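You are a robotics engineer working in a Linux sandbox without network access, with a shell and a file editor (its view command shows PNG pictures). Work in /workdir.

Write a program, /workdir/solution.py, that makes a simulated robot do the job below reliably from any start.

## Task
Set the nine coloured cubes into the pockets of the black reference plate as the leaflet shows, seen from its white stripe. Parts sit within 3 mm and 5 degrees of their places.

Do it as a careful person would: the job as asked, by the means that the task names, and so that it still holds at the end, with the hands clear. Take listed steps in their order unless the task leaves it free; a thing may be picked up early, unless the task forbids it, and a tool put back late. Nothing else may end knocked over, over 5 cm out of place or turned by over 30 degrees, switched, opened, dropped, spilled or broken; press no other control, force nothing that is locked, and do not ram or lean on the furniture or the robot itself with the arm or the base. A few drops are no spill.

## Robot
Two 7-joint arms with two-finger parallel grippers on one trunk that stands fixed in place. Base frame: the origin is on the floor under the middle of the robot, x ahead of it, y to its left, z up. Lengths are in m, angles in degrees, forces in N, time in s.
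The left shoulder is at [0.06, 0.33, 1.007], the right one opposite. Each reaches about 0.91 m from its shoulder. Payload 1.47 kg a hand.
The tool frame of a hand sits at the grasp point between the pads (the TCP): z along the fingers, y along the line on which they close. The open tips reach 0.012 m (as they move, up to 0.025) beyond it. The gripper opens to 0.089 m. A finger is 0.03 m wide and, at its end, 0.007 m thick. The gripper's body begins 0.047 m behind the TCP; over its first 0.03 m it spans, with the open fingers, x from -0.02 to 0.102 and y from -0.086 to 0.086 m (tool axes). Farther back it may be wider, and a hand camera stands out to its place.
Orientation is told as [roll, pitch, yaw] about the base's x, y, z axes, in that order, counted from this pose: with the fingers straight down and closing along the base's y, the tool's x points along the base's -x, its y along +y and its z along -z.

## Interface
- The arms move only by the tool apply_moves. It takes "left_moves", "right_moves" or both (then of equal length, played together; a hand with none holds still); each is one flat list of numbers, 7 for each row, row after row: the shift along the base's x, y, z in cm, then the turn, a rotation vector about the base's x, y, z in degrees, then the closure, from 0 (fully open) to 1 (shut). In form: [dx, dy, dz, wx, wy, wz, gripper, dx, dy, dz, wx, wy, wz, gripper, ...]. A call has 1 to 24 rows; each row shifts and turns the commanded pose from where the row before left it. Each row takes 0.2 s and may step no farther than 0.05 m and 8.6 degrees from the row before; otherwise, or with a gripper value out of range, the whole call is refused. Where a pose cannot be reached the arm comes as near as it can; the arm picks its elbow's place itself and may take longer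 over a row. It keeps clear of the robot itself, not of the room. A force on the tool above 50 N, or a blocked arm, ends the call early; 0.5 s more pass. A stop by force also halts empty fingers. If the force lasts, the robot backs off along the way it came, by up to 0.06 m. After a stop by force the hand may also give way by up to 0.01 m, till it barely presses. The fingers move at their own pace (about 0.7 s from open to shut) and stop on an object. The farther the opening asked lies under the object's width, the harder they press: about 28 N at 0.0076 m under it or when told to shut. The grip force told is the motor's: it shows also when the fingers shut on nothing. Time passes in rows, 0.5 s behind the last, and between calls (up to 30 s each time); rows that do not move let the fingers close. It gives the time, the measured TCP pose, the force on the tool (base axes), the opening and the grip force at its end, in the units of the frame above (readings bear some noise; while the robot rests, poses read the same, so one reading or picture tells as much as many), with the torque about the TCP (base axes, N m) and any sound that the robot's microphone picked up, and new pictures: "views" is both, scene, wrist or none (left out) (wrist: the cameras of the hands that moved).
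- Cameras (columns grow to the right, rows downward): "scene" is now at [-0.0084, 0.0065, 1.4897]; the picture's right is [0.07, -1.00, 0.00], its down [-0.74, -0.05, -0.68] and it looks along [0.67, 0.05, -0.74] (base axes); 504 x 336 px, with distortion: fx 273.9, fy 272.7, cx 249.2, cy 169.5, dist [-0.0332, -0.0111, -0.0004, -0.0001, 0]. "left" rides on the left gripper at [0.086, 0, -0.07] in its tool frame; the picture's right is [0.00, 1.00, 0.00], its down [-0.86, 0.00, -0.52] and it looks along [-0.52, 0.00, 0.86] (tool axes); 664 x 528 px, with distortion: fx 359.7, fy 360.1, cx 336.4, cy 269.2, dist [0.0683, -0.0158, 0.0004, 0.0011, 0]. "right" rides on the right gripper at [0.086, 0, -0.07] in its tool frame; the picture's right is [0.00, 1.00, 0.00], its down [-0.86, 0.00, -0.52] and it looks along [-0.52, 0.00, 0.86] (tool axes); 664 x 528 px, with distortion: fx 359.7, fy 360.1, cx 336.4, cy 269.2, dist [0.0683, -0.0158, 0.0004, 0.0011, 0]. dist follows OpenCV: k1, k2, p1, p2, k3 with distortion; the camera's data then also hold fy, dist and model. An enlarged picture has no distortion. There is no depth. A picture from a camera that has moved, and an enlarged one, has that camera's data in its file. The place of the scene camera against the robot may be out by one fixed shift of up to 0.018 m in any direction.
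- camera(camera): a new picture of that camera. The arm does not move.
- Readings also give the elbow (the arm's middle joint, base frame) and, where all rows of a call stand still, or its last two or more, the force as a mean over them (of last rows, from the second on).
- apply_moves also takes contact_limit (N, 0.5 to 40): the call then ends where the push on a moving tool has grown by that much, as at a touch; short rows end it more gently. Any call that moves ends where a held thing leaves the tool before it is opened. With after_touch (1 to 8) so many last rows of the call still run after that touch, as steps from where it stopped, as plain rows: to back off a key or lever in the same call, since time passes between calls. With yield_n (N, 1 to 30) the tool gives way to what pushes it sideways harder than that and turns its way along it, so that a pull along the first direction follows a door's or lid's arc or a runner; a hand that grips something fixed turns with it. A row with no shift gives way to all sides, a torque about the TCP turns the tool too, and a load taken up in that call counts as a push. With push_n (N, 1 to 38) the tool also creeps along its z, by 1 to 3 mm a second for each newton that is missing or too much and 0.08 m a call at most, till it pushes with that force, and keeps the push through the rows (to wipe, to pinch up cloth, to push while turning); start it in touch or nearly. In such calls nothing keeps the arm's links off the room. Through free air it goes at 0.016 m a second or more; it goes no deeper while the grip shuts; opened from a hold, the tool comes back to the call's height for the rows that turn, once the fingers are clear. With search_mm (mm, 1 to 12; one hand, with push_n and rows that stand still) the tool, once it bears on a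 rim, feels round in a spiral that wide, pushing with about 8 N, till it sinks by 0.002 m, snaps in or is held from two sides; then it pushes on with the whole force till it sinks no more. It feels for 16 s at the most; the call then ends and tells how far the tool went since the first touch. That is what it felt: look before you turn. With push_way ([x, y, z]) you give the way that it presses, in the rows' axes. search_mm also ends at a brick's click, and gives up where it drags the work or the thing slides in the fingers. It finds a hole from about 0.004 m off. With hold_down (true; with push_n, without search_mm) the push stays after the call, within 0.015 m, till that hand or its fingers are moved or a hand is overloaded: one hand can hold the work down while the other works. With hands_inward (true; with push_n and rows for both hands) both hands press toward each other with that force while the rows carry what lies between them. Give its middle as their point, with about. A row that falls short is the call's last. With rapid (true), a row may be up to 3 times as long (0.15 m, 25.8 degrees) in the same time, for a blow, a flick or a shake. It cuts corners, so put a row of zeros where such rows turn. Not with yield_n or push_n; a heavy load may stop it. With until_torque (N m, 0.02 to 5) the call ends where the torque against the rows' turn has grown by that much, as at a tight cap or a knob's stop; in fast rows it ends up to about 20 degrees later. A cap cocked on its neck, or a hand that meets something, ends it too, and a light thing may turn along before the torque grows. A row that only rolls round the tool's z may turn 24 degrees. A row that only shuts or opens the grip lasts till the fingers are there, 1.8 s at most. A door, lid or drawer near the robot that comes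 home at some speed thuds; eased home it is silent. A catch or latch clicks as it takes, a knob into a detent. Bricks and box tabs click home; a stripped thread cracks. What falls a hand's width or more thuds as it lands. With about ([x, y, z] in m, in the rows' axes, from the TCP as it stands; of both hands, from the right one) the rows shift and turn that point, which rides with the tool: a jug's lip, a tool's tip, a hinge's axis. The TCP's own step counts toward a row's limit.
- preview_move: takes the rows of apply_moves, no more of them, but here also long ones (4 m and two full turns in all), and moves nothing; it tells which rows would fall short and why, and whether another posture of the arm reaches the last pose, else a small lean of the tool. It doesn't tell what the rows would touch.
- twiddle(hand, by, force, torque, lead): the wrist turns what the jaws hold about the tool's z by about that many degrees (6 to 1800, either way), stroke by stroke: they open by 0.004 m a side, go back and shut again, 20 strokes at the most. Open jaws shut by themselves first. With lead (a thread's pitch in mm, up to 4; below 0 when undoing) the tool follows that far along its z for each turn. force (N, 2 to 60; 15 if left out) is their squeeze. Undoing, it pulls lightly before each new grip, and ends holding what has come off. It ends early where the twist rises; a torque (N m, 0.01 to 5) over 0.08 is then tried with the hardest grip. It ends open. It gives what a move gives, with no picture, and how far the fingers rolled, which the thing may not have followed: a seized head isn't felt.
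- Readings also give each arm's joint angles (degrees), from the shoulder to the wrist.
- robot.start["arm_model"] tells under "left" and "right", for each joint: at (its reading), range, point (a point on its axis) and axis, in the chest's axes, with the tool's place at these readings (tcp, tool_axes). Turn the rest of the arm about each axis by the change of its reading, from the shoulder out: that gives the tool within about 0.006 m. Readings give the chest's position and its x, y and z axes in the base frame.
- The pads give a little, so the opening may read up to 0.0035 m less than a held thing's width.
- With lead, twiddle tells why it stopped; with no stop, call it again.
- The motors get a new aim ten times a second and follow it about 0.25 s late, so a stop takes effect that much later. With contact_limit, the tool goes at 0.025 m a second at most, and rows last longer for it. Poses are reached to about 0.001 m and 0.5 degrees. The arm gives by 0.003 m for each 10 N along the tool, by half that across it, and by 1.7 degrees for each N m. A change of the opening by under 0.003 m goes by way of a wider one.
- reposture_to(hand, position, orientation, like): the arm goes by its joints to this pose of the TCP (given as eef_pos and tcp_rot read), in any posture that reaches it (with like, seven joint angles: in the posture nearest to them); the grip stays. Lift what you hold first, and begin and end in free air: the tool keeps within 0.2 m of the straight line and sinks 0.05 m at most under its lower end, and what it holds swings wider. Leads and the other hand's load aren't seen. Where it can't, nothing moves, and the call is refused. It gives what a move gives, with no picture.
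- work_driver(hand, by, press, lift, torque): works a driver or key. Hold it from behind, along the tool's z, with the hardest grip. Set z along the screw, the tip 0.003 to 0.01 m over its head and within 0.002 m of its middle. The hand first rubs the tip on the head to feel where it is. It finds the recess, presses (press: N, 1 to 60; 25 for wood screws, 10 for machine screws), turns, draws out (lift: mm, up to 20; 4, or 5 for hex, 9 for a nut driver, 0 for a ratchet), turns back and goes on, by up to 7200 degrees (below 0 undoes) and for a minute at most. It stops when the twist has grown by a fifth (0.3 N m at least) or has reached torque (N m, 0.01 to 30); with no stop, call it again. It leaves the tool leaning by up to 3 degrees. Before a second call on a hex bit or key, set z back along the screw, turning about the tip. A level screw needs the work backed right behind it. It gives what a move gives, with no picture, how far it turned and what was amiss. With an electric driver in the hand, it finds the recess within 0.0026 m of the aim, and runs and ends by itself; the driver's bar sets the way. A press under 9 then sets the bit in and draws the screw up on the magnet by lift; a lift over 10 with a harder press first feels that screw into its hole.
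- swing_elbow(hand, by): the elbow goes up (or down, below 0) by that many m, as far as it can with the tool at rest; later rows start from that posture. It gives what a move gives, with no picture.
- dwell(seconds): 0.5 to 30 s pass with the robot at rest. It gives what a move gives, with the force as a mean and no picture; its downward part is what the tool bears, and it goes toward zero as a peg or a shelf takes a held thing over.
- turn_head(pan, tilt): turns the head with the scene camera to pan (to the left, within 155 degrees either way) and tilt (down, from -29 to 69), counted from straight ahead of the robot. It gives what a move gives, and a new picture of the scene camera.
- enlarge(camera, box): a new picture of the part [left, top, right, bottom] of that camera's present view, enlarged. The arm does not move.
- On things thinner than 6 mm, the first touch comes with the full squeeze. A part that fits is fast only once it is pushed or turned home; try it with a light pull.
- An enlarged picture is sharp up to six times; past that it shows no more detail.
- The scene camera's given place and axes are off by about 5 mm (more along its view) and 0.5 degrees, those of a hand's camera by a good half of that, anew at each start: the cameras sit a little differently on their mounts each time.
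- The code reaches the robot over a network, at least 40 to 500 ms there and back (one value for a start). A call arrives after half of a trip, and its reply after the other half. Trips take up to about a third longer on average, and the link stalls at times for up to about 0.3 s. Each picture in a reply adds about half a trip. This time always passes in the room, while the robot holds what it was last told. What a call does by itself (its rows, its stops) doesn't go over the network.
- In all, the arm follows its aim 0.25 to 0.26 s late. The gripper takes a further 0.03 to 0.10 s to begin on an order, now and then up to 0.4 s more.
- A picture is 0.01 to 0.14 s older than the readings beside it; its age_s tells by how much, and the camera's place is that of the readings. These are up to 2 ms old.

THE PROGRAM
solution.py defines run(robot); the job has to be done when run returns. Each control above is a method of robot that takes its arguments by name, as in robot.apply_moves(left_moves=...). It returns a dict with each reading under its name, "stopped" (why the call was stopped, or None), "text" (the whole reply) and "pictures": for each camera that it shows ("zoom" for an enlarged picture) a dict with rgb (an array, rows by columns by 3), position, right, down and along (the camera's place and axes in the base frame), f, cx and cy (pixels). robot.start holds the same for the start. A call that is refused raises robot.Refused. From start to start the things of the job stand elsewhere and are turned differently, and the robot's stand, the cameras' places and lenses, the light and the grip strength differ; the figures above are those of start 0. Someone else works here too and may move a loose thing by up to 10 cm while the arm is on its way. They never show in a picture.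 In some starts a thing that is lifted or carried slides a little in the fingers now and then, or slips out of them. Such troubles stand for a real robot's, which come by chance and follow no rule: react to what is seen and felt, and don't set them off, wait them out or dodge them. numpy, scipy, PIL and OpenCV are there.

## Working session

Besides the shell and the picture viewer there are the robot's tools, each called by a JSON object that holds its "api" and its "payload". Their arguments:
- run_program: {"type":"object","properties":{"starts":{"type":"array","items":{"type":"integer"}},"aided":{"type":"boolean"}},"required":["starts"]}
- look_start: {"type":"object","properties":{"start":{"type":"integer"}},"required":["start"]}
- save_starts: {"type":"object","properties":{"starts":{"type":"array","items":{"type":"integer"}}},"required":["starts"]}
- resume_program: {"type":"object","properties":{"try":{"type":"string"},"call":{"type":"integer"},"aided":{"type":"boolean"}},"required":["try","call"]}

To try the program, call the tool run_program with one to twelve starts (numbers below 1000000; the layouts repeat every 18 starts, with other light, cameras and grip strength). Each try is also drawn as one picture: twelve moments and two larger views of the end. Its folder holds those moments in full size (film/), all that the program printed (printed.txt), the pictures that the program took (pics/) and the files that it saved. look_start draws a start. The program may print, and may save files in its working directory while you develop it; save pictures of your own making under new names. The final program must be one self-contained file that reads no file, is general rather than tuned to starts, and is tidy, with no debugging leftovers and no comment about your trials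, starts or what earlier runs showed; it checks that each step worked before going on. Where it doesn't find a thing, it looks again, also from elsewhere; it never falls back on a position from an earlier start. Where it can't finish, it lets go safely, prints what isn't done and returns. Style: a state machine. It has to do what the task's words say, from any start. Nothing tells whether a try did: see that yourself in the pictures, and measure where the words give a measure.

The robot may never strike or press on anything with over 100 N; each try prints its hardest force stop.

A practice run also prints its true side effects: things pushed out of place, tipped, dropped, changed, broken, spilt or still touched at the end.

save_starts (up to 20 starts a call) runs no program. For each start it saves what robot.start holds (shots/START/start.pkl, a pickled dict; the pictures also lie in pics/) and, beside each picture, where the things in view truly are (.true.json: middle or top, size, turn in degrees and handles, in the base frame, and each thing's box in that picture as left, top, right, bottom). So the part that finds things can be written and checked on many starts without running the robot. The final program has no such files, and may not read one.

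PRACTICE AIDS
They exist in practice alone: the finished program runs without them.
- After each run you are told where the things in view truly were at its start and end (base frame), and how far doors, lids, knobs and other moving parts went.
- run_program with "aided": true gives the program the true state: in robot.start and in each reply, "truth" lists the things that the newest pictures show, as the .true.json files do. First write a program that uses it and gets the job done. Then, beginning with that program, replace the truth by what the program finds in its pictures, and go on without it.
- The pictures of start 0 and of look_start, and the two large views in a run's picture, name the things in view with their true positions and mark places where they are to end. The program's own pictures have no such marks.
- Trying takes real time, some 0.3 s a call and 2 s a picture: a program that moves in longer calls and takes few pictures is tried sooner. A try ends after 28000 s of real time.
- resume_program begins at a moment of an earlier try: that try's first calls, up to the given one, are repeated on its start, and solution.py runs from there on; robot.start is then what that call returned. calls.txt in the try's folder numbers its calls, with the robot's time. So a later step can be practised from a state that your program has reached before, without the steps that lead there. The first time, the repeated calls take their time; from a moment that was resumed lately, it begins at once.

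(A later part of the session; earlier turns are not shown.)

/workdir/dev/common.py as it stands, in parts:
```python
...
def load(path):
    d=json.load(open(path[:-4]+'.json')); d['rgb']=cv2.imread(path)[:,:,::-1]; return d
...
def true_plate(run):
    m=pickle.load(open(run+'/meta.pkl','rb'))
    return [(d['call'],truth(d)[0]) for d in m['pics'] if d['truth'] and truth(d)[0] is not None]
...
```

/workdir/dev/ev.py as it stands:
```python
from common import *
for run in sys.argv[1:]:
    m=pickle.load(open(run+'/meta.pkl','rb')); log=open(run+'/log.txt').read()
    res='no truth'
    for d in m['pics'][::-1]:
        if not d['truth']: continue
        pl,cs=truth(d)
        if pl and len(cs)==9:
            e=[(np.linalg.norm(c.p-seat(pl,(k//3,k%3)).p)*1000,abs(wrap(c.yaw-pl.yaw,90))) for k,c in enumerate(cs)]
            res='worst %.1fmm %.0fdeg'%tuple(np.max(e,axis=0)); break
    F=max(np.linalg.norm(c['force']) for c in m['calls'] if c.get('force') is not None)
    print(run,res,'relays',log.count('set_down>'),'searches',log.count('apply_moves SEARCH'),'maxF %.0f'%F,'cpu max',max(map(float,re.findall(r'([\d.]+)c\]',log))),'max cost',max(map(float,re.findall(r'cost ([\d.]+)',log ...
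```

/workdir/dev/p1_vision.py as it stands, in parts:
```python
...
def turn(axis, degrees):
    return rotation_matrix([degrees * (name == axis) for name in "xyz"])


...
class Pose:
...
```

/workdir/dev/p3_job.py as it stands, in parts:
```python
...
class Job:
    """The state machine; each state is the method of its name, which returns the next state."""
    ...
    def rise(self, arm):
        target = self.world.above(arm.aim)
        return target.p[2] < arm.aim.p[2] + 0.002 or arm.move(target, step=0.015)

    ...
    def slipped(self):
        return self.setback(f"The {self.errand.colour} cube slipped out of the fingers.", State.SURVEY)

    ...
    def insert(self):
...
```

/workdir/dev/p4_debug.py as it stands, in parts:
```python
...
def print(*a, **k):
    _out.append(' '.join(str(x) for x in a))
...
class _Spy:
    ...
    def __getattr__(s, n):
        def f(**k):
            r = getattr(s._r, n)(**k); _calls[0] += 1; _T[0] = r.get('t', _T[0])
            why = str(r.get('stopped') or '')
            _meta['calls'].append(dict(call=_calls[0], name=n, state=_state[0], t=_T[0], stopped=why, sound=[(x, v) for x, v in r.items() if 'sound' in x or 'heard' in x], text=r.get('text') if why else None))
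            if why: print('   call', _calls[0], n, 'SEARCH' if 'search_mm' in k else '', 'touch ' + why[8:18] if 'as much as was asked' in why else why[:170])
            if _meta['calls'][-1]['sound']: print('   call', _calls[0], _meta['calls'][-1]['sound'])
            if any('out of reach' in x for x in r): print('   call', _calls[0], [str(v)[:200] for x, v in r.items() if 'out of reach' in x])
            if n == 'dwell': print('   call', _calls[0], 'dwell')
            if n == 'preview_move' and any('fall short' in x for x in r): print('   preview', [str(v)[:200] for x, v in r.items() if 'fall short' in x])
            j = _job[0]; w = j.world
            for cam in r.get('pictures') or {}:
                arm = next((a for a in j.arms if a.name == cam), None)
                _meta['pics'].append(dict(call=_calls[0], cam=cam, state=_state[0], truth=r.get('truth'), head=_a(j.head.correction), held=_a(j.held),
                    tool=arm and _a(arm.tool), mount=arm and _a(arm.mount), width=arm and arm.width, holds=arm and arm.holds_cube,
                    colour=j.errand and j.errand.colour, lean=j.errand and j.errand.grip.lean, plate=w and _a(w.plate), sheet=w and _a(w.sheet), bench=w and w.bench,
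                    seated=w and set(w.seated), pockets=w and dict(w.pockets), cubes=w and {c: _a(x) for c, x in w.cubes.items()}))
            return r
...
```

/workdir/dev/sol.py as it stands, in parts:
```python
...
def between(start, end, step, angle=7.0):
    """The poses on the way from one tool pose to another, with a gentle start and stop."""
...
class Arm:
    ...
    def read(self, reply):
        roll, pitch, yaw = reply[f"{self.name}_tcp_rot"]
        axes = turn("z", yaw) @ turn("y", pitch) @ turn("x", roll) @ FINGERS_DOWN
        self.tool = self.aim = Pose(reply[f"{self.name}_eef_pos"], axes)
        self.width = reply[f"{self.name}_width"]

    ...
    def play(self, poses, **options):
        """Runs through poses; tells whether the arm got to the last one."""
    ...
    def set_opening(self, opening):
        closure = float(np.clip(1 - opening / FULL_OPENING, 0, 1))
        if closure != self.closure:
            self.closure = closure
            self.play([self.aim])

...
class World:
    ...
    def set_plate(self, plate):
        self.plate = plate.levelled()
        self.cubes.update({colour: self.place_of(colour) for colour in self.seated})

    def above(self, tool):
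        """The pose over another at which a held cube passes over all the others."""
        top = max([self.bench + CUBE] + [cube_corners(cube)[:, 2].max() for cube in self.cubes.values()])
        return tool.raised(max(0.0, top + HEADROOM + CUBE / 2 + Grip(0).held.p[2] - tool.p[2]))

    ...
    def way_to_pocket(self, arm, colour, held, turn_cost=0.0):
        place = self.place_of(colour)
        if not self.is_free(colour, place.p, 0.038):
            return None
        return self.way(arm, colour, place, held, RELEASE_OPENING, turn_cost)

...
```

{"api": "run_program", "payload": {"starts": [36,37,38,39,41,43,44,45,46,50,52,53], "aided": true}}

```text
start 36: the program ran to its end; ended at 410 s after 263 calls; force stops 0; side effects: none; picture: runs/013_start36/film.png
truly, at the start (base frame, m): reference plate middle [0.584, 0.27, 0.859], turned 172.0 degrees; reference cube middle [0.671, -0.227, 0.865], turned 177.0 degrees; reference cube middle [0.638, -0.103, 0.869], turned -88.0 degrees; reference cube middle [0.473, -0.102, 0.865], turned 157.0 degrees; reference cube middle [0.551, -0.196, 0.865], turned 34.0 degrees; reference cube middle [0.611, -0.205, 0.865], turned -100.0 degrees; reference cube middle [0.471, 0.086, 0.865], turned -73.0 degrees; reference cube middle [0.586, -0.103, 0.869], turned -95.0 degrees; reference cube middle [0.594, -0.031, 0.869], turned -18.0 degrees; reference cube middle [0.633, 0.047, 0.869], turned -168.0 degrees; shallow tray middle [0.585, -0.035, 0.857], turned -90.0 degrees
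truly, at the end (base frame, m): reference plate middle [0.584, 0.27, 0.859], turned 172.0 degrees; reference cube middle [0.624, 0.212, 0.873], turned 172.0 degrees; reference cube middle [0.577, 0.218, 0.873], turned -98.0 degrees; reference cube middle [0.531, 0.223, 0.873], turned 172.0 degrees; reference cube middle [0.63, 0.257, 0.873], turned 172.0 degrees; reference cube middle [0.584, 0.264, 0.873], turned -8.0 degrees; reference cube middle [0.536, 0.271, 0.873], turned -8.0 degrees; reference cube middle [0.637, 0.304, 0.873], turned -98.0 degrees; reference cube middle [0.591, 0.311, 0.873], turned 82.0 degrees; reference cube middle [0.543, 0.318, 0.873], turned -98.0 degrees
truly, parts that move: screwdriver bit turns from 0 (shut) to 360 (open) degrees: 0 at the start, 0 to 0 on the way, 0 at the end; power switch turns from 0 (shut) to 90 (open) degrees: 90 at the start, 90 to 90 on the way, 90 at the end; screwdriver button slides from 0 (shut) to 2 (open) mm: -0 at the start, -0 to -0 on the way, -0 at the end; clamp switch turns from -25 (shut) to 25 (open) degrees: -25 at the start, -25 to -25 on the way, -25 at the end
The fingers did not get hold of the yellow cube. | All nine cubes sit in their pockets. | setbacks 1 searches 0

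start 37: the program ran to its end; ended at 377 s after 248 calls; force stops 0; side effects: none; picture: runs/013_start37/film.png
truly, at the start (base frame, m): reference plate middle [0.532, 0.326, 0.859], turned -118.0 degrees; reference cube middle [0.579, -0.123, 0.865], turned -65.0 degrees; reference cube middle [0.505, 0.147, 0.865], turned -95.0 degrees; reference cube middle [0.589, 0.042, 0.869], turned 119.0 degrees; reference cube middle [0.432, 0.071, 0.865], turned 90.0 degrees; reference cube middle [0.546, -0.195, 0.865], turned 147.0 degrees; reference cube middle [0.585, 0.18, 0.865], turned 8.0 degrees; reference cube middle [0.515, -0.14, 0.865], turned 74.0 degrees; reference cube middle [0.495, -0.057, 0.869], turned 0.0 degrees; reference cube middle [0.571, 0.104, 0.869], turned -79.0 degrees; clamp switch middle [0.731, -0.448, 0.926], turned to -25.0 degrees (shut -25.0, open 25.0); turn button middle [0.74, -0.508, 0.912], slid to -0.0 (shut 0.0, open 0.004); scan button middle [0.74, -0.568, 0.912], slid to -0.0 (shut 0.0, open 0.004); power switch middle [0.74, -0.385, 0.918], turned to 90.0 degrees (shut 0.0, open 90.0); electric screwdriver middle [0.691, -0.211, 0.938], turned 72.0 degrees; emergency stop middle [0.804, -0.568, 0.93], slid to 0.0 (shut 0.0, open 0.007)
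truly, at the end (base frame, m): reference plate middle [0.531, 0.325, 0.859], turned -117.0 degrees; reference cube middle [0.601, 0.342, 0.873], turned -28.0 degrees; reference cube middle [0.579, 0.3, 0.873], turned -27.0 degrees; reference cube middle [0.557, 0.259, 0.873], turned 153.0 degrees; reference cube middle [0.559, 0.364, 0.873], turned 153.0 degrees; reference cube middle [0.537, 0.322, 0.873], turned -117.0 degrees; reference cube middle [0.516, 0.28, 0.873], turned 63.0 degrees; reference cube middle [0.517, 0.386, 0.873], turned 153.0 degrees; reference cube middle [0.495, 0.343, 0.873], turned 62.0 degrees; reference cube middle [0.474, 0.302, 0.873], turned -27.0 degrees; data cable middle [0.728, 0.515, 0.969]
truly, parts that move: clamp switch turns from -25 (shut) to 25 (open) degrees: -25 at the start, -25 to -25 on the way, -25 at the end; turn button slides from 0 (shut) to 4 (open) mm: -0 at the start, -0 to -0 on the way, -0 at the end; scan button slides from 0 (shut) to 4 (open) mm: -0 at the start, -0 to -0 on the way, -0 at the end; power switch turns from 0 (shut) to 90 (open) degrees: 90 at the start, 90 to 90 on the way, 90 at the end; emergency stop slides from 0 (shut) to 7 (open) mm: 0 at the start, 0 to 0 on the way, 0 at the end; black lens turns from 0 (shut) to 120 (open) degrees: 60 at the start, 60 to 60 on the way, 60 at the end; screwdriver button slides from 0 (shut) to 2 (open) mm: -0 at the start, -0 to -0 on the way, -0 at the end; screwdriver bit turns from 0 (shut) to 360 (open) degrees: 0 at the start, 0 to 0 on the way, 0 at the end
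The fingers did not get hold of the purple cube. | All nine cubes sit in their pockets. | setbacks 1 searches 1

start 38: the program ran to its end; ended at 372 s after 223 calls; force stops 0; side effects: none; picture: runs/013_start38/film.png
truly, at the start (base frame, m): reference plate middle [0.581, 0.202, 0.859], turned -73.0 degrees; reference cube middle [0.561, 0.059, 0.865], turned 150.0 degrees; reference cube middle [0.525, -0.233, 0.865], turned 36.0 degrees; reference cube middle [0.586, -0.01, 0.869], turned 63.0 degrees; reference cube middle [0.602, -0.149, 0.869], turned 57.0 degrees; reference cube middle [0.662, -0.232, 0.865], turned -101.0 degrees; reference cube middle [0.531, -0.017, 0.869], turned -84.0 degrees; reference cube middle [0.469, -0.087, 0.865], turned -162.0 degrees; reference cube middle [0.495, 0.065, 0.865], turned -158.0 degrees; reference cube middle [0.664, -0.306, 0.865], turned -127.0 degrees; shallow tray middle [0.585, -0.085, 0.857], turned -90.0 degrees; screwdriver button middle [0.725, -0.362, 0.965], slid to -0.0 (shut 0.0, open 0.002)
truly, at the end (base frame, m): reference plate middle [0.581, 0.202, 0.859], turned -73.0 degrees; reference cube middle [0.618, 0.262, 0.873], turned 107.0 degrees; reference cube middle [0.633, 0.217, 0.873], turned 107.0 degrees; reference cube middle [0.646, 0.172, 0.873], turned 106.0 degrees; reference cube middle [0.574, 0.249, 0.873], turned 107.0 degrees; reference cube middle [0.588, 0.203, 0.873], turned -73.0 degrees; reference cube middle [0.601, 0.16, 0.873], turned -73.0 degrees; reference cube middle [0.529, 0.235, 0.873], turned -163.0 degrees; reference cube middle [0.542, 0.19, 0.873], turned -163.0 degrees; reference cube middle [0.556, 0.145, 0.873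], turned -73.0 degrees
truly, parts that move: screwdriver button slides from 0 (shut) to 2 (open) mm: -0 at the start, -0 to -0 on the way, -0 at the end; power switch turns from 0 (shut) to 90 (open) degrees: 90 at the start, 90 to 90 on the way, 90 at the end; screwdriver bit turns from 0 (shut) to 360 (open) degrees: 0 at the start, 0 to 0 on the way, 0 at the end; clamp switch turns from -25 (shut) to 25 (open) degrees: -25 at the start, -25 to -25 on the way, -25 at the end
All nine cubes sit in their pockets. | setbacks 0 searches 0

start 39: the program ran to its end; ended at 398 s after 231 calls; force stops 0; side effects: none; picture: runs/013_start39/film.png
truly, at the start (base frame, m): reference plate middle [0.575, 0.25, 0.859], turned -1.0 degrees; reference cube middle [0.581, -0.195, 0.865], turned 176.0 degrees; reference cube middle [0.468, -0.067, 0.865], turned 79.0 degrees; reference cube middle [0.53, 0.049, 0.869], turned -13.0 degrees; reference cube middle [0.481, -0.003, 0.865], turned 178.0 degrees; reference cube middle [0.563, -0.032, 0.869], turned 81.0 degrees; reference cube middle [0.475, 0.081, 0.865], turned 100.0 degrees; reference cube middle [0.644, -0.116, 0.869], turned 53.0 degrees; reference cube middle [0.583, 0.102, 0.865], turned -59.0 degrees; reference cube middle [0.584, -0.09, 0.869], turned -114.0 degrees; shallow tray middle [0.585, -0.035, 0.857], turned -90.0 degrees
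truly, at the end (base frame, m): reference plate middle [0.57, 0.246, 0.859], turned -1.0 degrees; reference cube middle [0.523, 0.3, 0.873], turned 179.0 degrees; reference cube middle [0.571, 0.299, 0.873], turned 90.0 degrees; reference cube middle [0.617, 0.299, 0.873], turned -1.0 degrees; reference cube middle [0.523, 0.253, 0.873], turned 179.0 degrees; reference cube middle [0.57, 0.253, 0.873], turned -1.0 degrees; reference cube middle [0.617, 0.252, 0.873], turned 89.0 degrees; reference cube middle [0.523, 0.206, 0.873], turned 89.0 degrees; reference cube middle [0.569, 0.205, 0.873], turned -90.0 degrees; reference cube middle [0.616, 0.205, 0.873], turned -91.0 degrees
truly, parts that move: screwdriver button slides from 0 (shut) to 2 (open) mm: -0 at the start, -0 to -0 on the way, -0 at the end; power switch turns from 0 (shut) to 90 (open) degrees: 90 at the start, 90 to 90 on the way, 90 at the end; screwdriver bit turns from 0 (shut) to 360 (open) degrees: 0 at the start, 0 to 0 on the way, 0 at the end
The brown cube slipped out of the fingers. | All nine cubes sit in their pockets. | setbacks 1 searches 0

start 41: the program ran to its end; ended at 521 s after 257 calls; force stops 0; side effects: none; picture: runs/013_start41/film.png
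truly, at the start (base frame, m): reference plate middle [0.694, 0.15, 0.859], turned -172.0 degrees; reference cube middle [0.645, -0.146, 0.869], turned -144.0 degrees; reference cube middle [0.686, 0.023, 0.865], turned 132.0 degrees; reference cube middle [0.572, 0.034, 0.865], turned -74.0 degrees; reference cube middle [0.639, -0.064, 0.869], turned -3.0 degrees; reference cube middle [0.766, -0.359, 0.865], turned 61.0 degrees; reference cube middle [0.57, -0.206, 0.865], turned -17.0 degrees; reference cube middle [0.682, -0.295, 0.865], turned 142.0 degrees; reference cube middle [0.714, -0.078, 0.869], turned 46.0 degrees; reference cube middle [0.583, -0.265, 0.865], turned 48.0 degrees; shallow tray middle [0.685, -0.135, 0.857], turned -90.0 degrees
truly, at the end (base frame, m): reference plate middle [0.693, 0.15, 0.859], turned -172.0 degrees; reference cube middle [0.747, 0.104, 0.873], turned -81.0 degrees; reference cube middle [0.701, 0.097, 0.873], turned 98.0 degrees; reference cube middle [0.654, 0.09, 0.873], turned -82.0 degrees; reference cube middle [0.741, 0.15, 0.873], turned 8.0 degrees; reference cube middle [0.695, 0.143, 0.873], turned 98.0 degrees; reference cube middle [0.648, 0.137, 0.873], turned 9.0 degrees; reference cube middle [0.733, 0.198, 0.873], turned -171.0 degrees; reference cube middle [0.688, 0.19, 0.873], turned 98.0 degrees; reference cube middle [0.64, 0.184, 0.873], turned 98.0 degrees
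truly, parts that move: screwdriver button slides from 0 (shut) to 2 (open) mm: -0 at the start, -0 to -0 on the way, -0 at the end; power switch turns from 0 (shut) to 90 (open) degrees: 90 at the start, 90 to 90 on the way, 90 at the end; clamp switch turns from -25 (shut) to 25 (open) degrees: -25 at the start, -25 to -25 on the way, -25 at the end; screwdriver bit turns from 0 (shut) to 360 (open) degrees: 0 at the start, 0 to 0 on the way, 0 at the end
All nine cubes sit in their pockets. | setbacks 0 searches 2

start 43: the program ran to its end; ended at 420 s after 255 calls; force stops 0; side effects: none; picture: runs/013_start43/film.png
truly, at the start (base frame, m): reference plate middle [0.627, 0.118, 0.859], turned -28.0 degrees; reference cube middle [0.673, -0.188, 0.869], turned 20.0 degrees; reference cube middle [0.606, -0.373, 0.865], turned 113.0 degrees; reference cube middle [0.521, -0.038, 0.865], turned 66.0 degrees; reference cube middle [0.69, -0.112, 0.869], turned 154.0 degrees; reference cube middle [0.697, -0.022, 0.865], turned 165.0 degrees; reference cube middle [0.587, -0.163, 0.869], turned -98.0 degrees; reference cube middle [0.681, -0.341, 0.865], turned 129.0 degrees; reference cube middle [0.695, -0.242, 0.869], turned 130.0 degrees; reference cube middle [0.521, -0.092, 0.865], turned -169.0 degrees; shallow tray middle [0.635, -0.185, 0.857], turned -90.0 degrees
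truly, at the end (base frame, m): reference plate middle [0.627, 0.118, 0.859], turned -28.0 degrees; reference cube middle [0.61, 0.186, 0.873], turned 153.0 degrees; reference cube middle [0.653, 0.165, 0.873], turned -118.0 degrees; reference cube middle [0.694, 0.143, 0.873], turned 62.0 degrees; reference cube middle [0.589, 0.146, 0.873], turned -118.0 degrees; reference cube middle [0.631, 0.124, 0.873], turned -118.0 degrees; reference cube middle [0.672, 0.102, 0.873], turned -28.0 degrees; reference cube middle [0.567, 0.104, 0.873], turned 152.0 degrees; reference cube middle [0.609, 0.082, 0.873], turned 152.0 degrees; reference cube middle [0.65, 0.061, 0.873], turned -118.0 degrees
truly, parts that move: screwdriver button slides from 0 (shut) to 2 (open) mm: -0 at the start, -0 to -0 on the way, -0 at the end; power switch turns from 0 (shut) to 90 (open) degrees: 90 at the start, 90 to 90 on the way, 90 at the end; clamp switch turns from -25 (shut) to 25 (open) degrees: -25 at the start, -25 to -25 on the way, -25 at the end; screwdriver bit turns from 0 (shut) to 360 (open) degrees: 0 at the start, 0 to 0 on the way, 0 at the end
All nine cubes sit in their pockets. | setbacks 0 searches 0

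start 44: the program ran to its end; ended at 447 s after 288 calls; force stops 0; side effects: none; picture: runs/013_start44/film.png
truly, at the start (base frame, m): reference plate middle [0.678, 0.14, 0.859], turned 18.0 degrees; reference cube middle [0.684, -0.134, 0.869], turned -98.0 degrees; reference cube middle [0.632, -0.274, 0.865], turned 171.0 degrees; reference cube middle [0.744, -0.133, 0.869], turned -42.0 degrees; reference cube middle [0.756, -0.303, 0.865], turned 8.0 degrees; reference cube middle [0.698, -0.291, 0.865], turned -98.0 degrees; reference cube middle [0.581, 0.004, 0.865], turned 11.0 degrees; reference cube middle [0.626, -0.199, 0.869], turned 65.0 degrees; reference cube middle [0.697, -0.229, 0.869], turned 90.0 degrees; reference cube middle [0.567, -0.127, 0.865], turned -86.0 degrees
truly, at the end (base frame, m): reference plate middle [0.676, 0.14, 0.859], turned 18.0 degrees; reference cube middle [0.614, 0.176, 0.873], turned -72.0 degrees; reference cube middle [0.659, 0.191, 0.873], turned -162.0 degrees; reference cube middle [0.703, 0.205, 0.873], turned 18.0 degrees; reference cube middle [0.629, 0.132, 0.873], turned 18.0 degrees; reference cube middle [0.673, 0.146, 0.873], turned -72.0 degrees; reference cube middle [0.718, 0.161, 0.873], turned 18.0 degrees; reference cube middle [0.643, 0.086, 0.873], turned 107.0 degrees; reference cube middle [0.688, 0.101, 0.873], turned 108.0 degrees; reference cube middle [0.733, 0.115, 0.873], turned -72.0 degrees
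truly, parts that move: power switch turns from 0 (shut) to 90 (open) degrees: 90 at the start, 90 to 90 on the way, 90 at the end; screwdriver bit turns from 0 (shut) to 360 (open) degrees: 0 at the start, 0 to 0 on the way, 0 at the end; clamp switch turns from -25 (shut) to 25 (open) degrees: -25 at the start, -25 to -25 on the way, -25 at the end; screwdriver button slides from 0 (shut) to 2 (open) mm: -0 at the start, -0 to -0 on the way, -0 at the end
The fingers did not get hold of the purple cube. | All nine cubes sit in their pockets. | setbacks 1 searches 2

start 45: the program ran to its end; ended at 414 s after 249 calls; force stops 0; side effects: none; picture: runs/013_start45/film.png
truly, at the start (base frame, m): reference plate middle [0.513, 0.227, 0.859], turned -4.0 degrees; reference cube middle [0.533, 0.048, 0.865], turned 85.0 degrees; reference cube middle [0.619, -0.238, 0.865], turned 164.0 degrees; reference cube middle [0.572, -0.129, 0.869], turned 90.0 degrees; reference cube middle [0.458, -0.262, 0.865], turned -59.0 degrees; reference cube middle [0.516, -0.162, 0.869], turned 21.0 degrees; reference cube middle [0.536, -0.245, 0.865], turned 164.0 degrees; reference cube middle [0.488, -0.053, 0.869], turned 16.0 degrees; reference cube middle [0.572, -0.082, 0.869], turned -88.0 degrees; reference cube middle [0.464, 0.079, 0.865], turned -92.0 degrees; shallow tray middle [0.535, -0.085, 0.857], turned -90.0 degrees; leaflet middle [0.761, 0.032, 0.983], turned -92.0 degrees; screwdriver button middle [0.675, -0.362, 0.965], slid to -0.0 (shut 0.0, open 0.002); data plug middle [0.811, 0.364, 1.078], turned -105.0 degrees; electric screwdriver middle [0.691, -0.311, 0.938], turned 72.0 degrees; power plug middle [0.814, 0.376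, 1.089], turned -105.0 degrees
truly, at the end (base frame, m): reference plate middle [0.513, 0.227, 0.859], turned -4.0 degrees; reference cube middle [0.47, 0.284, 0.873], turned 86.0 degrees; reference cube middle [0.517, 0.281, 0.873], turned 176.0 degrees; reference cube middle [0.564, 0.276, 0.873], turned 86.0 degrees; reference cube middle [0.467, 0.237, 0.873], turned -4.0 degrees; reference cube middle [0.514, 0.234, 0.873], turned -4.0 degrees; reference cube middle [0.56, 0.23, 0.873], turned -94.0 degrees; reference cube middle [0.464, 0.19, 0.873], turned -4.0 degrees; reference cube middle [0.511, 0.185, 0.873], turned -94.0 degrees; reference cube middle [0.556, 0.183, 0.873], turned -94.0 degrees; screwdriver button middle [0.675, -0.362, 0.965], slid to -0.0 (shut 0.0, open 0.002)
truly, parts that move: screwdriver button slides from 0 (shut) to 2 (open) mm: -0 at the start, -0 to -0 on the way, -0 at the end; power switch turns from 0 (shut) to 90 (open) degrees: 90 at the start, 90 to 90 on the way, 90 at the end; screwdriver bit turns from 0 (shut) to 360 (open) degrees: 0 at the start, 0 to 0 on the way, 0 at the end; clamp switch turns from -25 (shut) to 25 (open) degrees: -25 at the start, -25 to -25 on the way, -25 at the end
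All nine cubes sit in their pockets. | setbacks 0 searches 0

start 46: the program ran to its end; ended at 400 s after 232 calls; force stops 0; side effects: none; picture: runs/013_start46/film.png
truly, at the start (base frame, m): reference plate middle [0.648, 0.076, 0.859], turned -88.0 degrees; reference cube middle [0.642, -0.149, 0.869], turned -174.0 degrees; reference cube middle [0.64, -0.202, 0.869], turned -146.0 degrees; reference cube middle [0.66, -0.065, 0.869], turned -46.0 degrees; reference cube middle [0.526, -0.045, 0.865], turned 56.0 degrees; reference cube middle [0.52, -0.119, 0.865], turned 3.0 degrees; reference cube middle [0.693, -0.191, 0.869], turned 156.0 degrees; reference cube middle [0.608, -0.299, 0.865], turned -107.0 degrees; reference cube middle [0.674, -0.343, 0.865], turned -74.0 degrees; reference cube middle [0.521, 0.068, 0.865], turned 173.0 degrees; shallow tray middle [0.635, -0.135, 0.857], turned -90.0 degrees
truly, at the end (base frame, m): reference plate middle [0.648, 0.076, 0.859], turned -88.0 degrees; reference cube middle [0.7, 0.125, 0.873], turned -178.0 degrees; reference cube middle [0.701, 0.077, 0.873], turned -88.0 degrees; reference cube middle [0.703, 0.03, 0.873], turned 2.0 degrees; reference cube middle [0.653, 0.123, 0.873], turned 2.0 degrees; reference cube middle [0.655, 0.075, 0.873], turned 2.0 degrees; reference cube middle [0.656, 0.029, 0.873], turned -178.0 degrees; reference cube middle [0.605, 0.121, 0.873], turned -88.0 degrees; reference cube middle [0.607, 0.074, 0.873], turned 2.0 degrees; reference cube middle [0.609, 0.027, 0.873], turned -178.0 degrees
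truly, parts that move: screwdriver button slides from 0 (shut) to 2 (open) mm: -0 at the start, -0 to -0 on the way, -0 at the end; power switch turns from 0 (shut) to 90 (open) degrees: 90 at the start, 90 to 90 on the way, 90 at the end; screwdriver bit turns from 0 (shut) to 360 (open) degrees: 0 at the start, 0 to 0 on the way, 0 at the end; clamp switch turns from -25 (shut) to 25 (open) degrees: -25 at the start, -25 to -25 on the way, -25 at the end
All nine cubes sit in their pockets. | setbacks 0 searches 0

start 50: the program ran to its end; ended at 395 s after 241 calls; force stops 0; side effects: none; picture: runs/013_start50/film.png
truly, at the start (base frame, m): reference plate middle [0.522, 0.291, 0.859], turned 22.0 degrees; reference cube middle [0.534, -0.034, 0.869], turned -98.0 degrees; reference cube middle [0.588, -0.103, 0.869], turned -88.0 degrees; reference cube middle [0.42, -0.088, 0.865], turned -7.0 degrees; reference cube middle [0.494, 0.115, 0.865], turned -86.0 degrees; reference cube middle [0.58, -0.225, 0.865], turned -86.0 degrees; reference cube middle [0.475, -0.016, 0.869], turned 52.0 degrees; reference cube middle [0.516, -0.218, 0.865], turned -47.0 degrees; reference cube middle [0.549, 0.132, 0.865], turned 11.0 degrees; reference cube middle [0.507, -0.108, 0.869], turned -69.0 degrees; shallow tray middle [0.535, -0.035, 0.857], turned -90.0 degrees; data cable middle [0.728, 0.465, 0.969]; data plug middle [0.811, 0.414, 1.078], turned -105.0 degrees; electric screwdriver middle [0.691, -0.261, 0.938], turned 72.0 degrees
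truly, at the end (base frame, m): reference plate middle [0.522, 0.291, 0.859], turned 22.0 degrees; reference cube middle [0.459, 0.323, 0.873], turned -68.0 degrees; reference cube middle [0.502, 0.34, 0.873], turned -68.0 degrees; reference cube middle [0.546, 0.358, 0.873], turned 22.0 degrees; reference cube middle [0.477, 0.28, 0.873], turned -68.0 degrees; reference cube middle [0.519, 0.297, 0.873], turned -68.0 degrees; reference cube middle [0.563, 0.313, 0.873], turned 21.0 degrees; reference cube middle [0.494, 0.235, 0.873], turned 22.0 degrees; reference cube middle [0.537, 0.253, 0.873], turned 22.0 degrees; reference cube middle [0.582, 0.269, 0.873], turned -68.0 degrees
truly, parts that move: screwdriver button slides from 0 (shut) to 2 (open) mm: -0 at the start, -0 to -0 on the way, -0 at the end; tools drawer slides from 0 (shut) to 380 (open) mm: 0 at the start, 0 to 0 on the way, 0 at the end; power switch turns from 0 (shut) to 90 (open) degrees: 90 at the start, 90 to 90 on the way, 90 at the end; screwdriver bit turns from 0 (shut) to 360 (open) degrees: 0 at the start, 0 to 0 on the way, 0 at the end; clamp switch turns from -25 (shut) to 25 (open) degrees: -25 at the start, -25 to -25 on the way, -25 at the end
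All nine cubes sit in their pockets. | setbacks 0 searches 3

start 52: the program ran to its end; ended at 482 s after 304 calls; force stops 0; side effects: none; picture: runs/013_start52/film.png
truly, at the start (base frame, m): reference plate middle [0.675, 0.156, 0.859], turned -90.0 degrees; reference cube middle [0.747, -0.256, 0.865], turned -165.0 degrees; reference cube middle [0.689, -0.174, 0.869], turned -113.0 degrees; reference cube middle [0.678, -0.018, 0.869], turned 65.0 degrees; reference cube middle [0.738, -0.084, 0.869], turned -83.0 degrees; reference cube middle [0.578, -0.092, 0.865], turned 12.0 degrees; reference cube middle [0.575, -0.035, 0.865], turned 14.0 degrees; reference cube middle [0.575, -0.205, 0.865], turned 152.0 degrees; reference cube middle [0.749, -0.171, 0.869], turned 13.0 degrees; reference cube middle [0.602, -0.264, 0.865], turned -70.0 degrees
truly, at the end (base frame, m): reference plate middle [0.675, 0.156, 0.859], turned -90.0 degrees; reference cube middle [0.728, 0.204, 0.873], turned 180.0 degrees; reference cube middle [0.728, 0.156, 0.873], turned -90.0 degrees; reference cube middle [0.729, 0.109, 0.873], turned 90.0 degrees; reference cube middle [0.681, 0.203, 0.873], turned -89.0 degrees; reference cube middle [0.682, 0.156, 0.873], turned 0.0 degrees; reference cube middle [0.681, 0.109, 0.873], turned 0.0 degrees; reference cube middle [0.634, 0.203, 0.873], turned -180.0 degrees; reference cube middle [0.634, 0.155, 0.873], turned 1.0 degrees; reference cube middle [0.635, 0.108, 0.873], turned 0.0 degrees
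truly, parts that move: screwdriver button slides from 0 (shut) to 2 (open) mm: -0 at the start, -0 to -0 on the way, -0 at the end; power switch turns from 0 (shut) to 90 (open) degrees: 90 at the start, 90 to 90 on the way, 90 at the end; screwdriver bit turns from 0 (shut) to 360 (open) degrees: 0 at the start, 0 to 0 on the way, 0 at the end; clamp switch turns from -25 (shut) to 25 (open) degrees: -25 at the start, -25 to -25 on the way, -25 at the end
The fingers did not get hold of the brown cube. | All nine cubes sit in their pockets. | setbacks 1 searches 1

start 53: the program ran to its end; ended at 428 s after 251 calls; force stops 0; side effects: none; picture: runs/013_start53/film.png
truly, at the start (base frame, m): reference plate middle [0.521, 0.193, 0.859], turned -9.0 degrees; reference cube middle [0.492, -0.075, 0.869], turned 30.0 degrees; reference cube middle [0.623, -0.257, 0.865], turned 8.0 degrees; reference cube middle [0.59, -0.019, 0.869], turned -83.0 degrees; reference cube middle [0.431, -0.087, 0.865], turned 91.0 degrees; reference cube middle [0.562, -0.282, 0.865], turned 15.0 degrees; reference cube middle [0.541, -0.095, 0.869], turned -87.0 degrees; reference cube middle [0.482, -0.263, 0.865], turned -113.0 degrees; reference cube middle [0.501, -0.165, 0.869], turned -56.0 degrees; reference cube middle [0.424, -0.014, 0.865], turned 125.0 degrees; shallow tray middle [0.535, -0.085, 0.857], turned -90.0 degrees; screwdriver button middle [0.675, -0.362, 0.965], slid to -0.0 (shut 0.0, open 0.002); electric screwdriver middle [0.691, -0.311, 0.938], turned 72.0 degrees
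truly, at the end (base frame, m): reference plate middle [0.521, 0.193, 0.859], turned -9.0 degrees; reference cube middle [0.483, 0.253, 0.873], turned -9.0 degrees; reference cube middle [0.53, 0.245, 0.873], turned -10.0 degrees; reference cube middle [0.575, 0.238, 0.873], turned -9.0 degrees; reference cube middle [0.475, 0.207, 0.873], turned 81.0 degrees; reference cube middle [0.521, 0.199, 0.873], turned 81.0 degrees; reference cube middle [0.568, 0.192, 0.873], turned -10.0 degrees; reference cube middle [0.468, 0.16, 0.873], turned -99.0 degrees; reference cube middle [0.514, 0.152, 0.873], turned -99.0 degrees; reference cube middle [0.56, 0.144, 0.873], turned 81.0 degrees; screwdriver button middle [0.675, -0.362, 0.965], slid to -0.0 (shut 0.0, open 0.002)
truly, parts that move: screwdriver button slides from 0 (shut) to 2 (open) mm: -0 at the start, -0 to -0 on the way, -0 at the end; black lens turns from 0 (shut) to 120 (open) degrees: 60 at the start, 60 to 60 on the way, 60 at the end; power switch turns from 0 (shut) to 90 (open) degrees: 90 at the start, 90 to 90 on the way, 90 at the end; clamp switch turns from -25 (shut) to 25 (open) degrees: -25 at the start, -25 to -25 on the way, -25 at the end; screwdriver bit turns from 0 (shut) to 360 (open) degrees: 0 at the start, 0 to 0 on the way, 0 at the end
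   preview ['row 8, 9, 10 (row 8: joint 1 at its end (1 is at the shoulder); short by 0.06 | All nine cubes sit in their pockets. | setbacks 0 searches 0
```

```bash
cd /workdir && python dev/ev.py runs/013*; for s in 36 37 44 52; do echo == $s; grep -B3 -A4 "did not get hold" runs/013_start$s/log.txt | cut -c1-190; done; echo == 39; grep -B4 -A9 "slipped" runs/013_start39/log.txt | cut -c1-200
```

```text
runs/013_start36 worst 1.4mm 0deg relays 1 searches 0 maxF 5 cpu max 3.6 max cost 4.9
runs/013_start37 worst 1.7mm 1deg relays 0 searches 1 maxF 5 cpu max 1.7 max cost 1.7
runs/013_start38 worst 1.5mm 1deg relays 0 searches 0 maxF 5 cpu max 1.7 max cost 3.1
runs/013_start39 worst 1.2mm 1deg relays 0 searches 0 maxF 12 cpu max 1.8 max cost 2.6
runs/013_start41 worst 1.6mm 1deg relays 2 searches 2 maxF 3 cpu max 2.0 max cost 7.2
runs/013_start43 worst 1.5mm 1deg relays 2 searches 0 maxF 4 cpu max 1.6 max cost 3.5
runs/013_start44 worst 1.3mm 1deg relays 2 searches 2 maxF 4 cpu max 2.4 max cost 4.2
runs/013_start45 worst 1.4mm 0deg relays 1 searches 0 maxF 6 cpu max 1.8 max cost 3.2
runs/013_start46 worst 1.6mm 0deg relays 0 searches 0 maxF 4 cpu max 2.0 max cost 5.0
runs/013_start50 worst 1.9mm 1deg relays 0 searches 3 maxF 4 cpu max 1.6 max cost 6.0
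runs/013_start52 worst 1.4mm 1deg relays 3 searches 1 maxF 4 cpu max 2.3 max cost 4.4
runs/013_start53 worst 1.5mm 1deg relays 1 searches 0 maxF 4 cpu max 2.3 max cost 3.5
== 36
[104 162s 1.5c] survey>CHOOSE re(598 -29 864) or(552 -194 864) ye(471 87 864) bl(609 -203 866) pi(589 -102 864) br(635 48 866)
[105 162s 0.0c] choose>APPROACH yellow left (0, 0.0, 0.046) pick (471.2 86.7 889.6 y16.0 t0.0) tw47 drop (537.3 270.5 899.1 y82.2 t0.0) tw89 spot False cost 0.6
[108 168s 0.5c] approach>GRASP (472.0 85.6 864.9 y-72.4 t0.2) (0, 0.0, 0.046)
The fingers did not get hold of the yellow cube.
[112 175s 0.0c] grasp>SURVEY off [ 1.   0.3 -0.1] w46.1
[117 182s 1.5c] survey>CHOOSE re(598 -29 864) or(551 -194 864) ye(491 141 864) bl(609 -203 866) pi(589 -102 864) br(635 47 866)
[118 182s 0.0c] choose>APPROACH yellow left (0, 0.0, 0.046) pick (490.8 140.5 890.2 y17.0 t0.0) tw41 drop (537.3 270.5 899.1 y82.2 t0.0) tw89 spot False cost 0.6
[120 187s 0.6c] approach>GRASP (491.4 139.4 865.2 y-73.2 t0.1) (0, 0.0, 0.046)
== 37
[21 30s 1.5c] survey>CHOOSE re(495 -59 864) or(429 71 864) ye(583 179 866) gr(571 -125 869) bl(540 -196 866) pu(587 40 868) pi(510 -142 865) br(569 102 868) wh(502 146 865)
[22 30s 0.0c] choose>APPROACH purple left (0, 0.0, 0.046) pick (587.0 40.2 894.0 y29.2 t0.0) tw58 drop (555.9 258.8 899.3 y62.4 t0.0) tw71 spot False cost 0.4
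[25 37s 0.7c] approach>GRASP (588.7 41.8 869.3 y-60.5 t0.3) (0, 0.0, 0.046)
The fingers did not get hold of the purple cube.
[29 44s 0.0c] grasp>SURVEY off [-0.7  0.5 -0.2] w45.5
[34 51s 1.5c] survey>CHOOSE re(495 -59 864) or(429 71 864) ye(583 179 866) gr(571 -125 869) bl(540 -196 866) pu(525 64 866) pi(510 -142 865) br(568 102 869) wh(502 146 865)
[35 51s 0.1c] choose>APPROACH purple left (0, 0.0, 0.046) pick (525.2 63.8 892.2 y21.5 t0.0) tw51 drop (555.9 258.8 899.3 y62.4 t0.0) tw71 spot False cost 0.4
[37 56s 1.0c] approach>GRASP (525.3 65.0 869.3 y22.8 t0.2) (0, 0.0, 0.046)
== 44
[37 60s 2.3c] survey>CHOOSE re(705 -232 865) or(758 -303 867) ye(579 2 866) gr(686 -136 868) bl(698 -291 867) pu(678 12 868) pi(629 -201 867) br(562 -128 869) wh(635 -276 863)
[38 60s 0.0c] choose>APPROACH purple left (7, 0.0, 0.046) pick (675.3 11.6 895.3 y0.8 t7.0) tw28 drop (702.6 203.6 900.9 y17.4 t7.0) tw29 spot False cost 0.3
[41 68s 1.4c] approach>GRASP (681.5 12.4 865.7 y0.0 t0.1) (7, 0.0, 0.046)
The fingers did not get hold of the purple cube.
[45 76s 0.0c] grasp>SURVEY off [-0.1 -0.9 -0.3] w45.8
[52 82s 2.3c] survey>CHOOSE re(704 -232 865) or(758 -303 867) ye(579 2 866) gr(686 -136 868) bl(699 -291 867) pu(743 3 867) pi(629 -201 867) br(562 -128 870) wh(635 -277 863)
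[53 82s 0.0c] choose>APPROACH purple left (20, 0.0, 0.046) pick (734.5 2.8 895.7 y-0.5 t20.0) tw25 drop (698.8 202.7 901.7 y17.4 t20.0) tw29 spot False cost 2.4
[55 90s 1.0c] approach>GRASP (744.9 2.6 865.7 y-91.0 t0.1) (20, 0.0, 0.046)
== 52
[213 335s 1.3c] survey>CHOOSE re(753 -171 867) pi(575 -205 866) br(599 -262 869)
[214 335s 0.0c] choose>APPROACH brown right (14, 0.0, 0.046) pick (597.4 -256.7 896.9 y-70.1 t14.0) tw78 drop (628.5 108.4 901.8 y0.4 t14.0) tw37 spot False cost 1.6
[217 342s 0.3c] approach>GRASP (602.4 -262.6 867.0 y20.2 t0.2) (14, 0.0, 0.046)
The fingers did not get hold of the brown cube.
[221 348s 0.0c] grasp>SURVEY off [ 0.8 -0.1 -0.3] w45.8
[226 354s 1.4c] survey>CHOOSE re(753 -171 867) pi(575 -205 866) br(650 -273 869)
[227 354s 0.0c] choose>APPROACH brown right (14, 0.0, 0.046) pick (648.4 -267.6 897.0 y-69.6 t14.0) tw76 drop (628.5 108.4 901.8 y0.4 t14.0) tw37 spot False cost 1.6
[229 360s 0.4c] approach>GRASP (652.9 -273.7 866.4 y20.3 t0.1) (14, 0.0, 0.046)
== 39
[160 279s 0.3c] approach>GRASP (582.5 -89.3 870.3 y-24.4 t0.3) (0, 0.0, 0.046)
[163 285s 0.0c] grasp>CARRY off [-1.   0.9 -0.6] w30.2
[166 290s 0.8c] carry>ALIGN held [-2.5  0.7 26.7] [0.  0.  0.1] off [ 2.9  0.1 51.2]
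   call 168 apply_moves  stopped in row 7 (left hand): the held thing left the tool; the commanded pose is now the measured one
The brown cube slipped out of the fingers.
[168 295s 0.0c] align>SURVEY held [-2.5  0.7 26.7] [0.  0.  0.1] off [-0.5  0.3 12.9] plate (568.7 246.8 868.7 y-0.6 t0.0)
[173 302s 1.3c] survey>CHOOSE re(580 102 866) pi(646 -117 865) br(614 206 873)
[174 302s 0.0c] choose>APPROACH brown left (0, 0.0, 0.046) pick (614.2 205.6 899.2 y90.2 t0.0) tw103 drop (615.3 205.3 899.6 y-0.6 t0.0) tw12 spot False cost 1.1
[177 309s 0.5c] approach>SURVEY (616.3 204.2 873.3 y-0.7 t0.0) (0, 0.0, 0.046)
[181 314s 1.2c] survey>CHOOSE re(580 102 866) pi(646 -117 865)
[182 314s 0.0c] choose>APPROACH red left (0, 0.0, 0.046) pick (580.1 101.7 892.2 y29.7 t0.0) tw53 drop (569.3 204.8 899.2 y-0.7 t0.0) tw13 spot False cost 0.5
[184 320s 0.3c] approach>GRASP (582.1 101.7 865.5 y31.3 t0.4) (0, 0.0, 0.046)
[187 326s 0.0c] grasp>CARRY off [ 0.1  0.1 -1.9] w29.9
[190 330s 0.7c] carry>ALIGN held [-0.4  0.1 24.4] [0.  0.  0.3] off [ 0.3  0.1 51.9]
```

```bash
cd /workdir && grep -E "align>|insert>|call|carry>" runs/013_start39/log.txt | cut -c1-170 | head -40; python - <<'E'
import sys; sys.path.insert(0,'dev')
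from common import *
last=None
for c,p in true_plate('runs/013_start39'):
    if last is None or np.abs(p.p-last).max()>0.0005: print(c,p.p*1000,p.yaw)
    last=p.p
m=pickle.load(open('runs/013_start39/meta.pkl','rb'))
for c in m['calls']:
    if c.get('force') is not None and np.linalg.norm(c['force'])>3.5: print(c['call'],c['state'],c['force'],c['tool'][0]*1000)
E
```

```text
[27 41s 1.0c] carry>ALIGN held [ 0.4 -0.2 34.1] [ 0.   7.  -0.2] off [ 1.4 -1.6 40.3]
[30 46s 0.1c] align>INSERT held [ 0.4 -0.2 34.1] [ 0.   7.  -0.2] off [-0.4  0.2 13.9] plate (574.4 249.8 868.2 y-0.9 t0.0)
   call 31 apply_moves  touch in row 6 (
[32 66s 0.0c] insert>RELEASE held [ 0.4 -0.2 34.1] [ 0.   7.  -0.2] off [-6.2 -4.6  0.4]
   call 35 dwell
   call 38 dwell
   call 40 dwell
   call 42 dwell
[55 104s 0.8c] carry>ALIGN held [-0.3  0.2 25. ] [0. 0. 0.] off [ 1.1 -0.3 53.5]
[60 110s 0.4c] align>INSERT held [-0.3  0.2 25. ] [0. 0. 0.] off [ 0.6 -0.3 14.2] plate (569.3 246.4 868.3 y-0.7 t0.0)
[61 113s 0.0c] insert>RELEASE held [-0.3  0.2 25. ] [0. 0. 0.] off [0.3 0.2 0. ]
[78 143s 1.0c] carry>ALIGN held [-0.   0.4 29.5] [-0.  14.   0.2] off [ 0.5  0.5 49.3]
[81 148s 0.3c] align>INSERT held [-0.   0.4 29.5] [-0.  14.   0.2] off [-0.1 -0.3 13.4] plate (569.2 246.2 868.1 y-0.6 t0.0)
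[82 151s 0.0c] insert>RELEASE held [-0.   0.4 29.5] [-0.  14.   0.2] off [ 0.2 -0.  -0. ]
[99 178s 0.8c] carry>ALIGN held [-0.8 -0.  26.4] [0.  0.  0.1] off [-0.3  2.4 52. ]
[104 184s 0.6c] align>INSERT held [-0.8 -0.  26.4] [0.  0.  0.1] off [-0.1 -0.6 14.6] plate (569.1 246.4 868.4 y-0.5 t0.0)
[105 187s 0.0c] insert>RELEASE held [-0.8 -0.  26.4] [0.  0.  0.1] off [ 0.5 -0.1  0.3]
[122 215s 0.9c] carry>ALIGN held [ 5.9  0.1 25.7] [ 0.   0.  -0.1] off [-8.6  1.7 53.7]
[127 222s 0.7c] align>INSERT held [ 5.9  0.1 25.7] [ 0.   0.  -0.1] off [ 0.3  0.2 13.8] plate (569.3 246.4 868.1 y-0.5 t0.0)
   call 128 apply_moves  touch in row 10 
[128 225s 0.0c] insert>RELEASE held [ 5.9  0.1 25.7] [ 0.   0.  -0.1] off [ 0.2 -0.6  0.7]
[145 256s 0.9c] carry>ALIGN held [ 0.1  0.2 25.4] [0. 0. 0.] off [ 0.6  1.4 53.5]
[148 260s 0.4c] align>INSERT held [ 0.1  0.2 25.4] [0. 0. 0.] off [-0.6  0.2 12.3] plate (569.7 246.4 868.2 y-0.6 t0.0)
[149 263s 0.0c] insert>RELEASE held [ 0.1  0.2 25.4] [0. 0. 0.] off [-0.8  0.2 -0. ]
[166 290s 0.8c] carry>ALIGN held [-2.5  0.7 26.7] [0.  0.  0.1] off [ 2.9  0.1 51.2]
   call 168 apply_moves  stopped in row 7 (left hand): the held thing left the tool; the commanded pose is now the measured one
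[168 295s 0.0c] align>SURVEY held [-2.5  0.7 26.7] [0.  0.  0.1] off [-0.5  0.3 12.9] plate (568.7 246.8 868.7 y-0.6 t0.0)
[190 330s 0.7c] carry>ALIGN held [-0.4  0.1 24.4] [0.  0.  0.3] off [ 0.3  0.1 51.9]
[197 338s 1.5c] align>INSERT held [-0.4  0.1 24.4] [0.  0.  0.3] off [ 0.2 -0.2 13.5] plate (569.0 246.7 868.6 y-0.5 t0.0)
[198 341s 0.0c] insert>RELEASE held [-0.4  0.1 24.4] [0.  0.  0.3] off [-0.3 -1.  -0.6]
[215 369s 0.8c] carry>ALIGN held [ 1.5  0.1 28. ] [ 0.  14.  -0.1] off [-2.4 -0.7 50.5]
[218 373s 0.6c] align>INSERT held [ 1.5  0.1 28. ] [ 0.  14.  -0.1] off [ 0.4 -0.7 13.4] plate (569.1 246.1 868.8 y-0.7 t0.0)
[219 376s 0.0c] insert>RELEASE held [ 1.5  0.1 28. ] [ 0.  14.  -0.1] off [0.4 0.1 0. ]
3 [575. 250. 868.] -1.0
36 [570. 246. 868.] -1.0
32 insert [8.8, 4.8, 7.3] [612.2 297.8 907.5]
```

```bash
cd /workdir && cat > dev/p5_fault.py <<'E'


# ---- development fault injection (not part of the final program)
_MODE = 'MODE'
_carry0 = Job.carry
_rng = [None]; _done = set()
def _carry(self):
    e = self.errand; arm = e.arm; w = self.world
    if _rng[0] is None: _rng[0] = np.random.default_rng(int(abs(sum(self.robot.start['left_eef_pos']) + sum(self.robot.start['right_eef_pos'])) * 1e5))
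    r = _rng[0]
    if e.colour not in _done and e.spot is None and arm.holds_cube:
        _done.add(e.colour)
        if 'drop' in _MODE and r.random() < 0.5:
            self.rise(arm)
            poses = between(arm.aim, w.above(e.drop), 0.025); poses += poses[-1:] * 2
            k = int(r.integers(max(1, len(poses) - 8), len(poses))) if r.random() < 0.75 else int(r.integers(1, len(poses)))
            if k > 20: arm.play(poses[:k - 10]); poses = poses[k - 10:]; k = 10
            poses = poses[:24]
            rows = arm.rows(poses); v = rows[arm.name + '_moves']
            for i in range(k, len(poses)): v[7 * i + 6] = 0.55
            arm.read(self.robot.apply_moves(**rows, views='none')); arm.closure = 0.55; arm.play([arm.aim] * 3); arm.set_opening(0.0)
            print('FAULT drop %s %d/%d' % (e.colour[:2], k, len(poses)))
            return self.slipped()
        if 'plate' in _MODE and r.random() < 0.3:
            a = r.uniform(0, 6.28); d = r.uniform(0.005, 0.09)
            w.set_plate(Pose(w.plate.p + d * np.array([np.cos(a), np.sin(a), 0]), turn('z', r.uniform(-8, 8)) @ w.plate.axes))
            way = w.way_to_pocket(arm, e.colour, self.held)
            if way: self.errand = replace(e, drop=way.tool)
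            print('FAULT plate %s %.0f' % (e.colour[:2], d * 1000))
    return _carry0(self)
Job.carry = _carry
E
cat > dev/build.sh <<'E'
#!/bin/bash
# usage: dev/build.sh [final|drop|plate]
cd /workdir
if [ "$1" = final ]; then cat dev/p1_vision.py dev/p2_plan.py dev/p3_job.py > solution.py
else cat dev/p1_vision.py dev/p2_plan.py dev/p3_job.py dev/p4_debug.py > solution.py
  if [ -n "$1" ]; then sed "s/'MODE'/'$1'/" dev/p5_fault.py >> solution.py; fi
fi
cat dev/p1_vision.py dev/p2_plan.py dev/p3_job.py > dev/sol.py
python -c "import ast;ast.parse(open('solution.py').read());import sys;sys.path.insert(0,'dev');import sol" && wc -l solution.py
E
sed -i "s/if why: print('   call', _calls\[0\], n, 'SEARCH'/if why or 'search_mm' in k: print('   call', _calls[0], n, 'SEARCH'/" dev/p4_debug.py
dev/build.sh drop
```

```text
1784 solution.py
```

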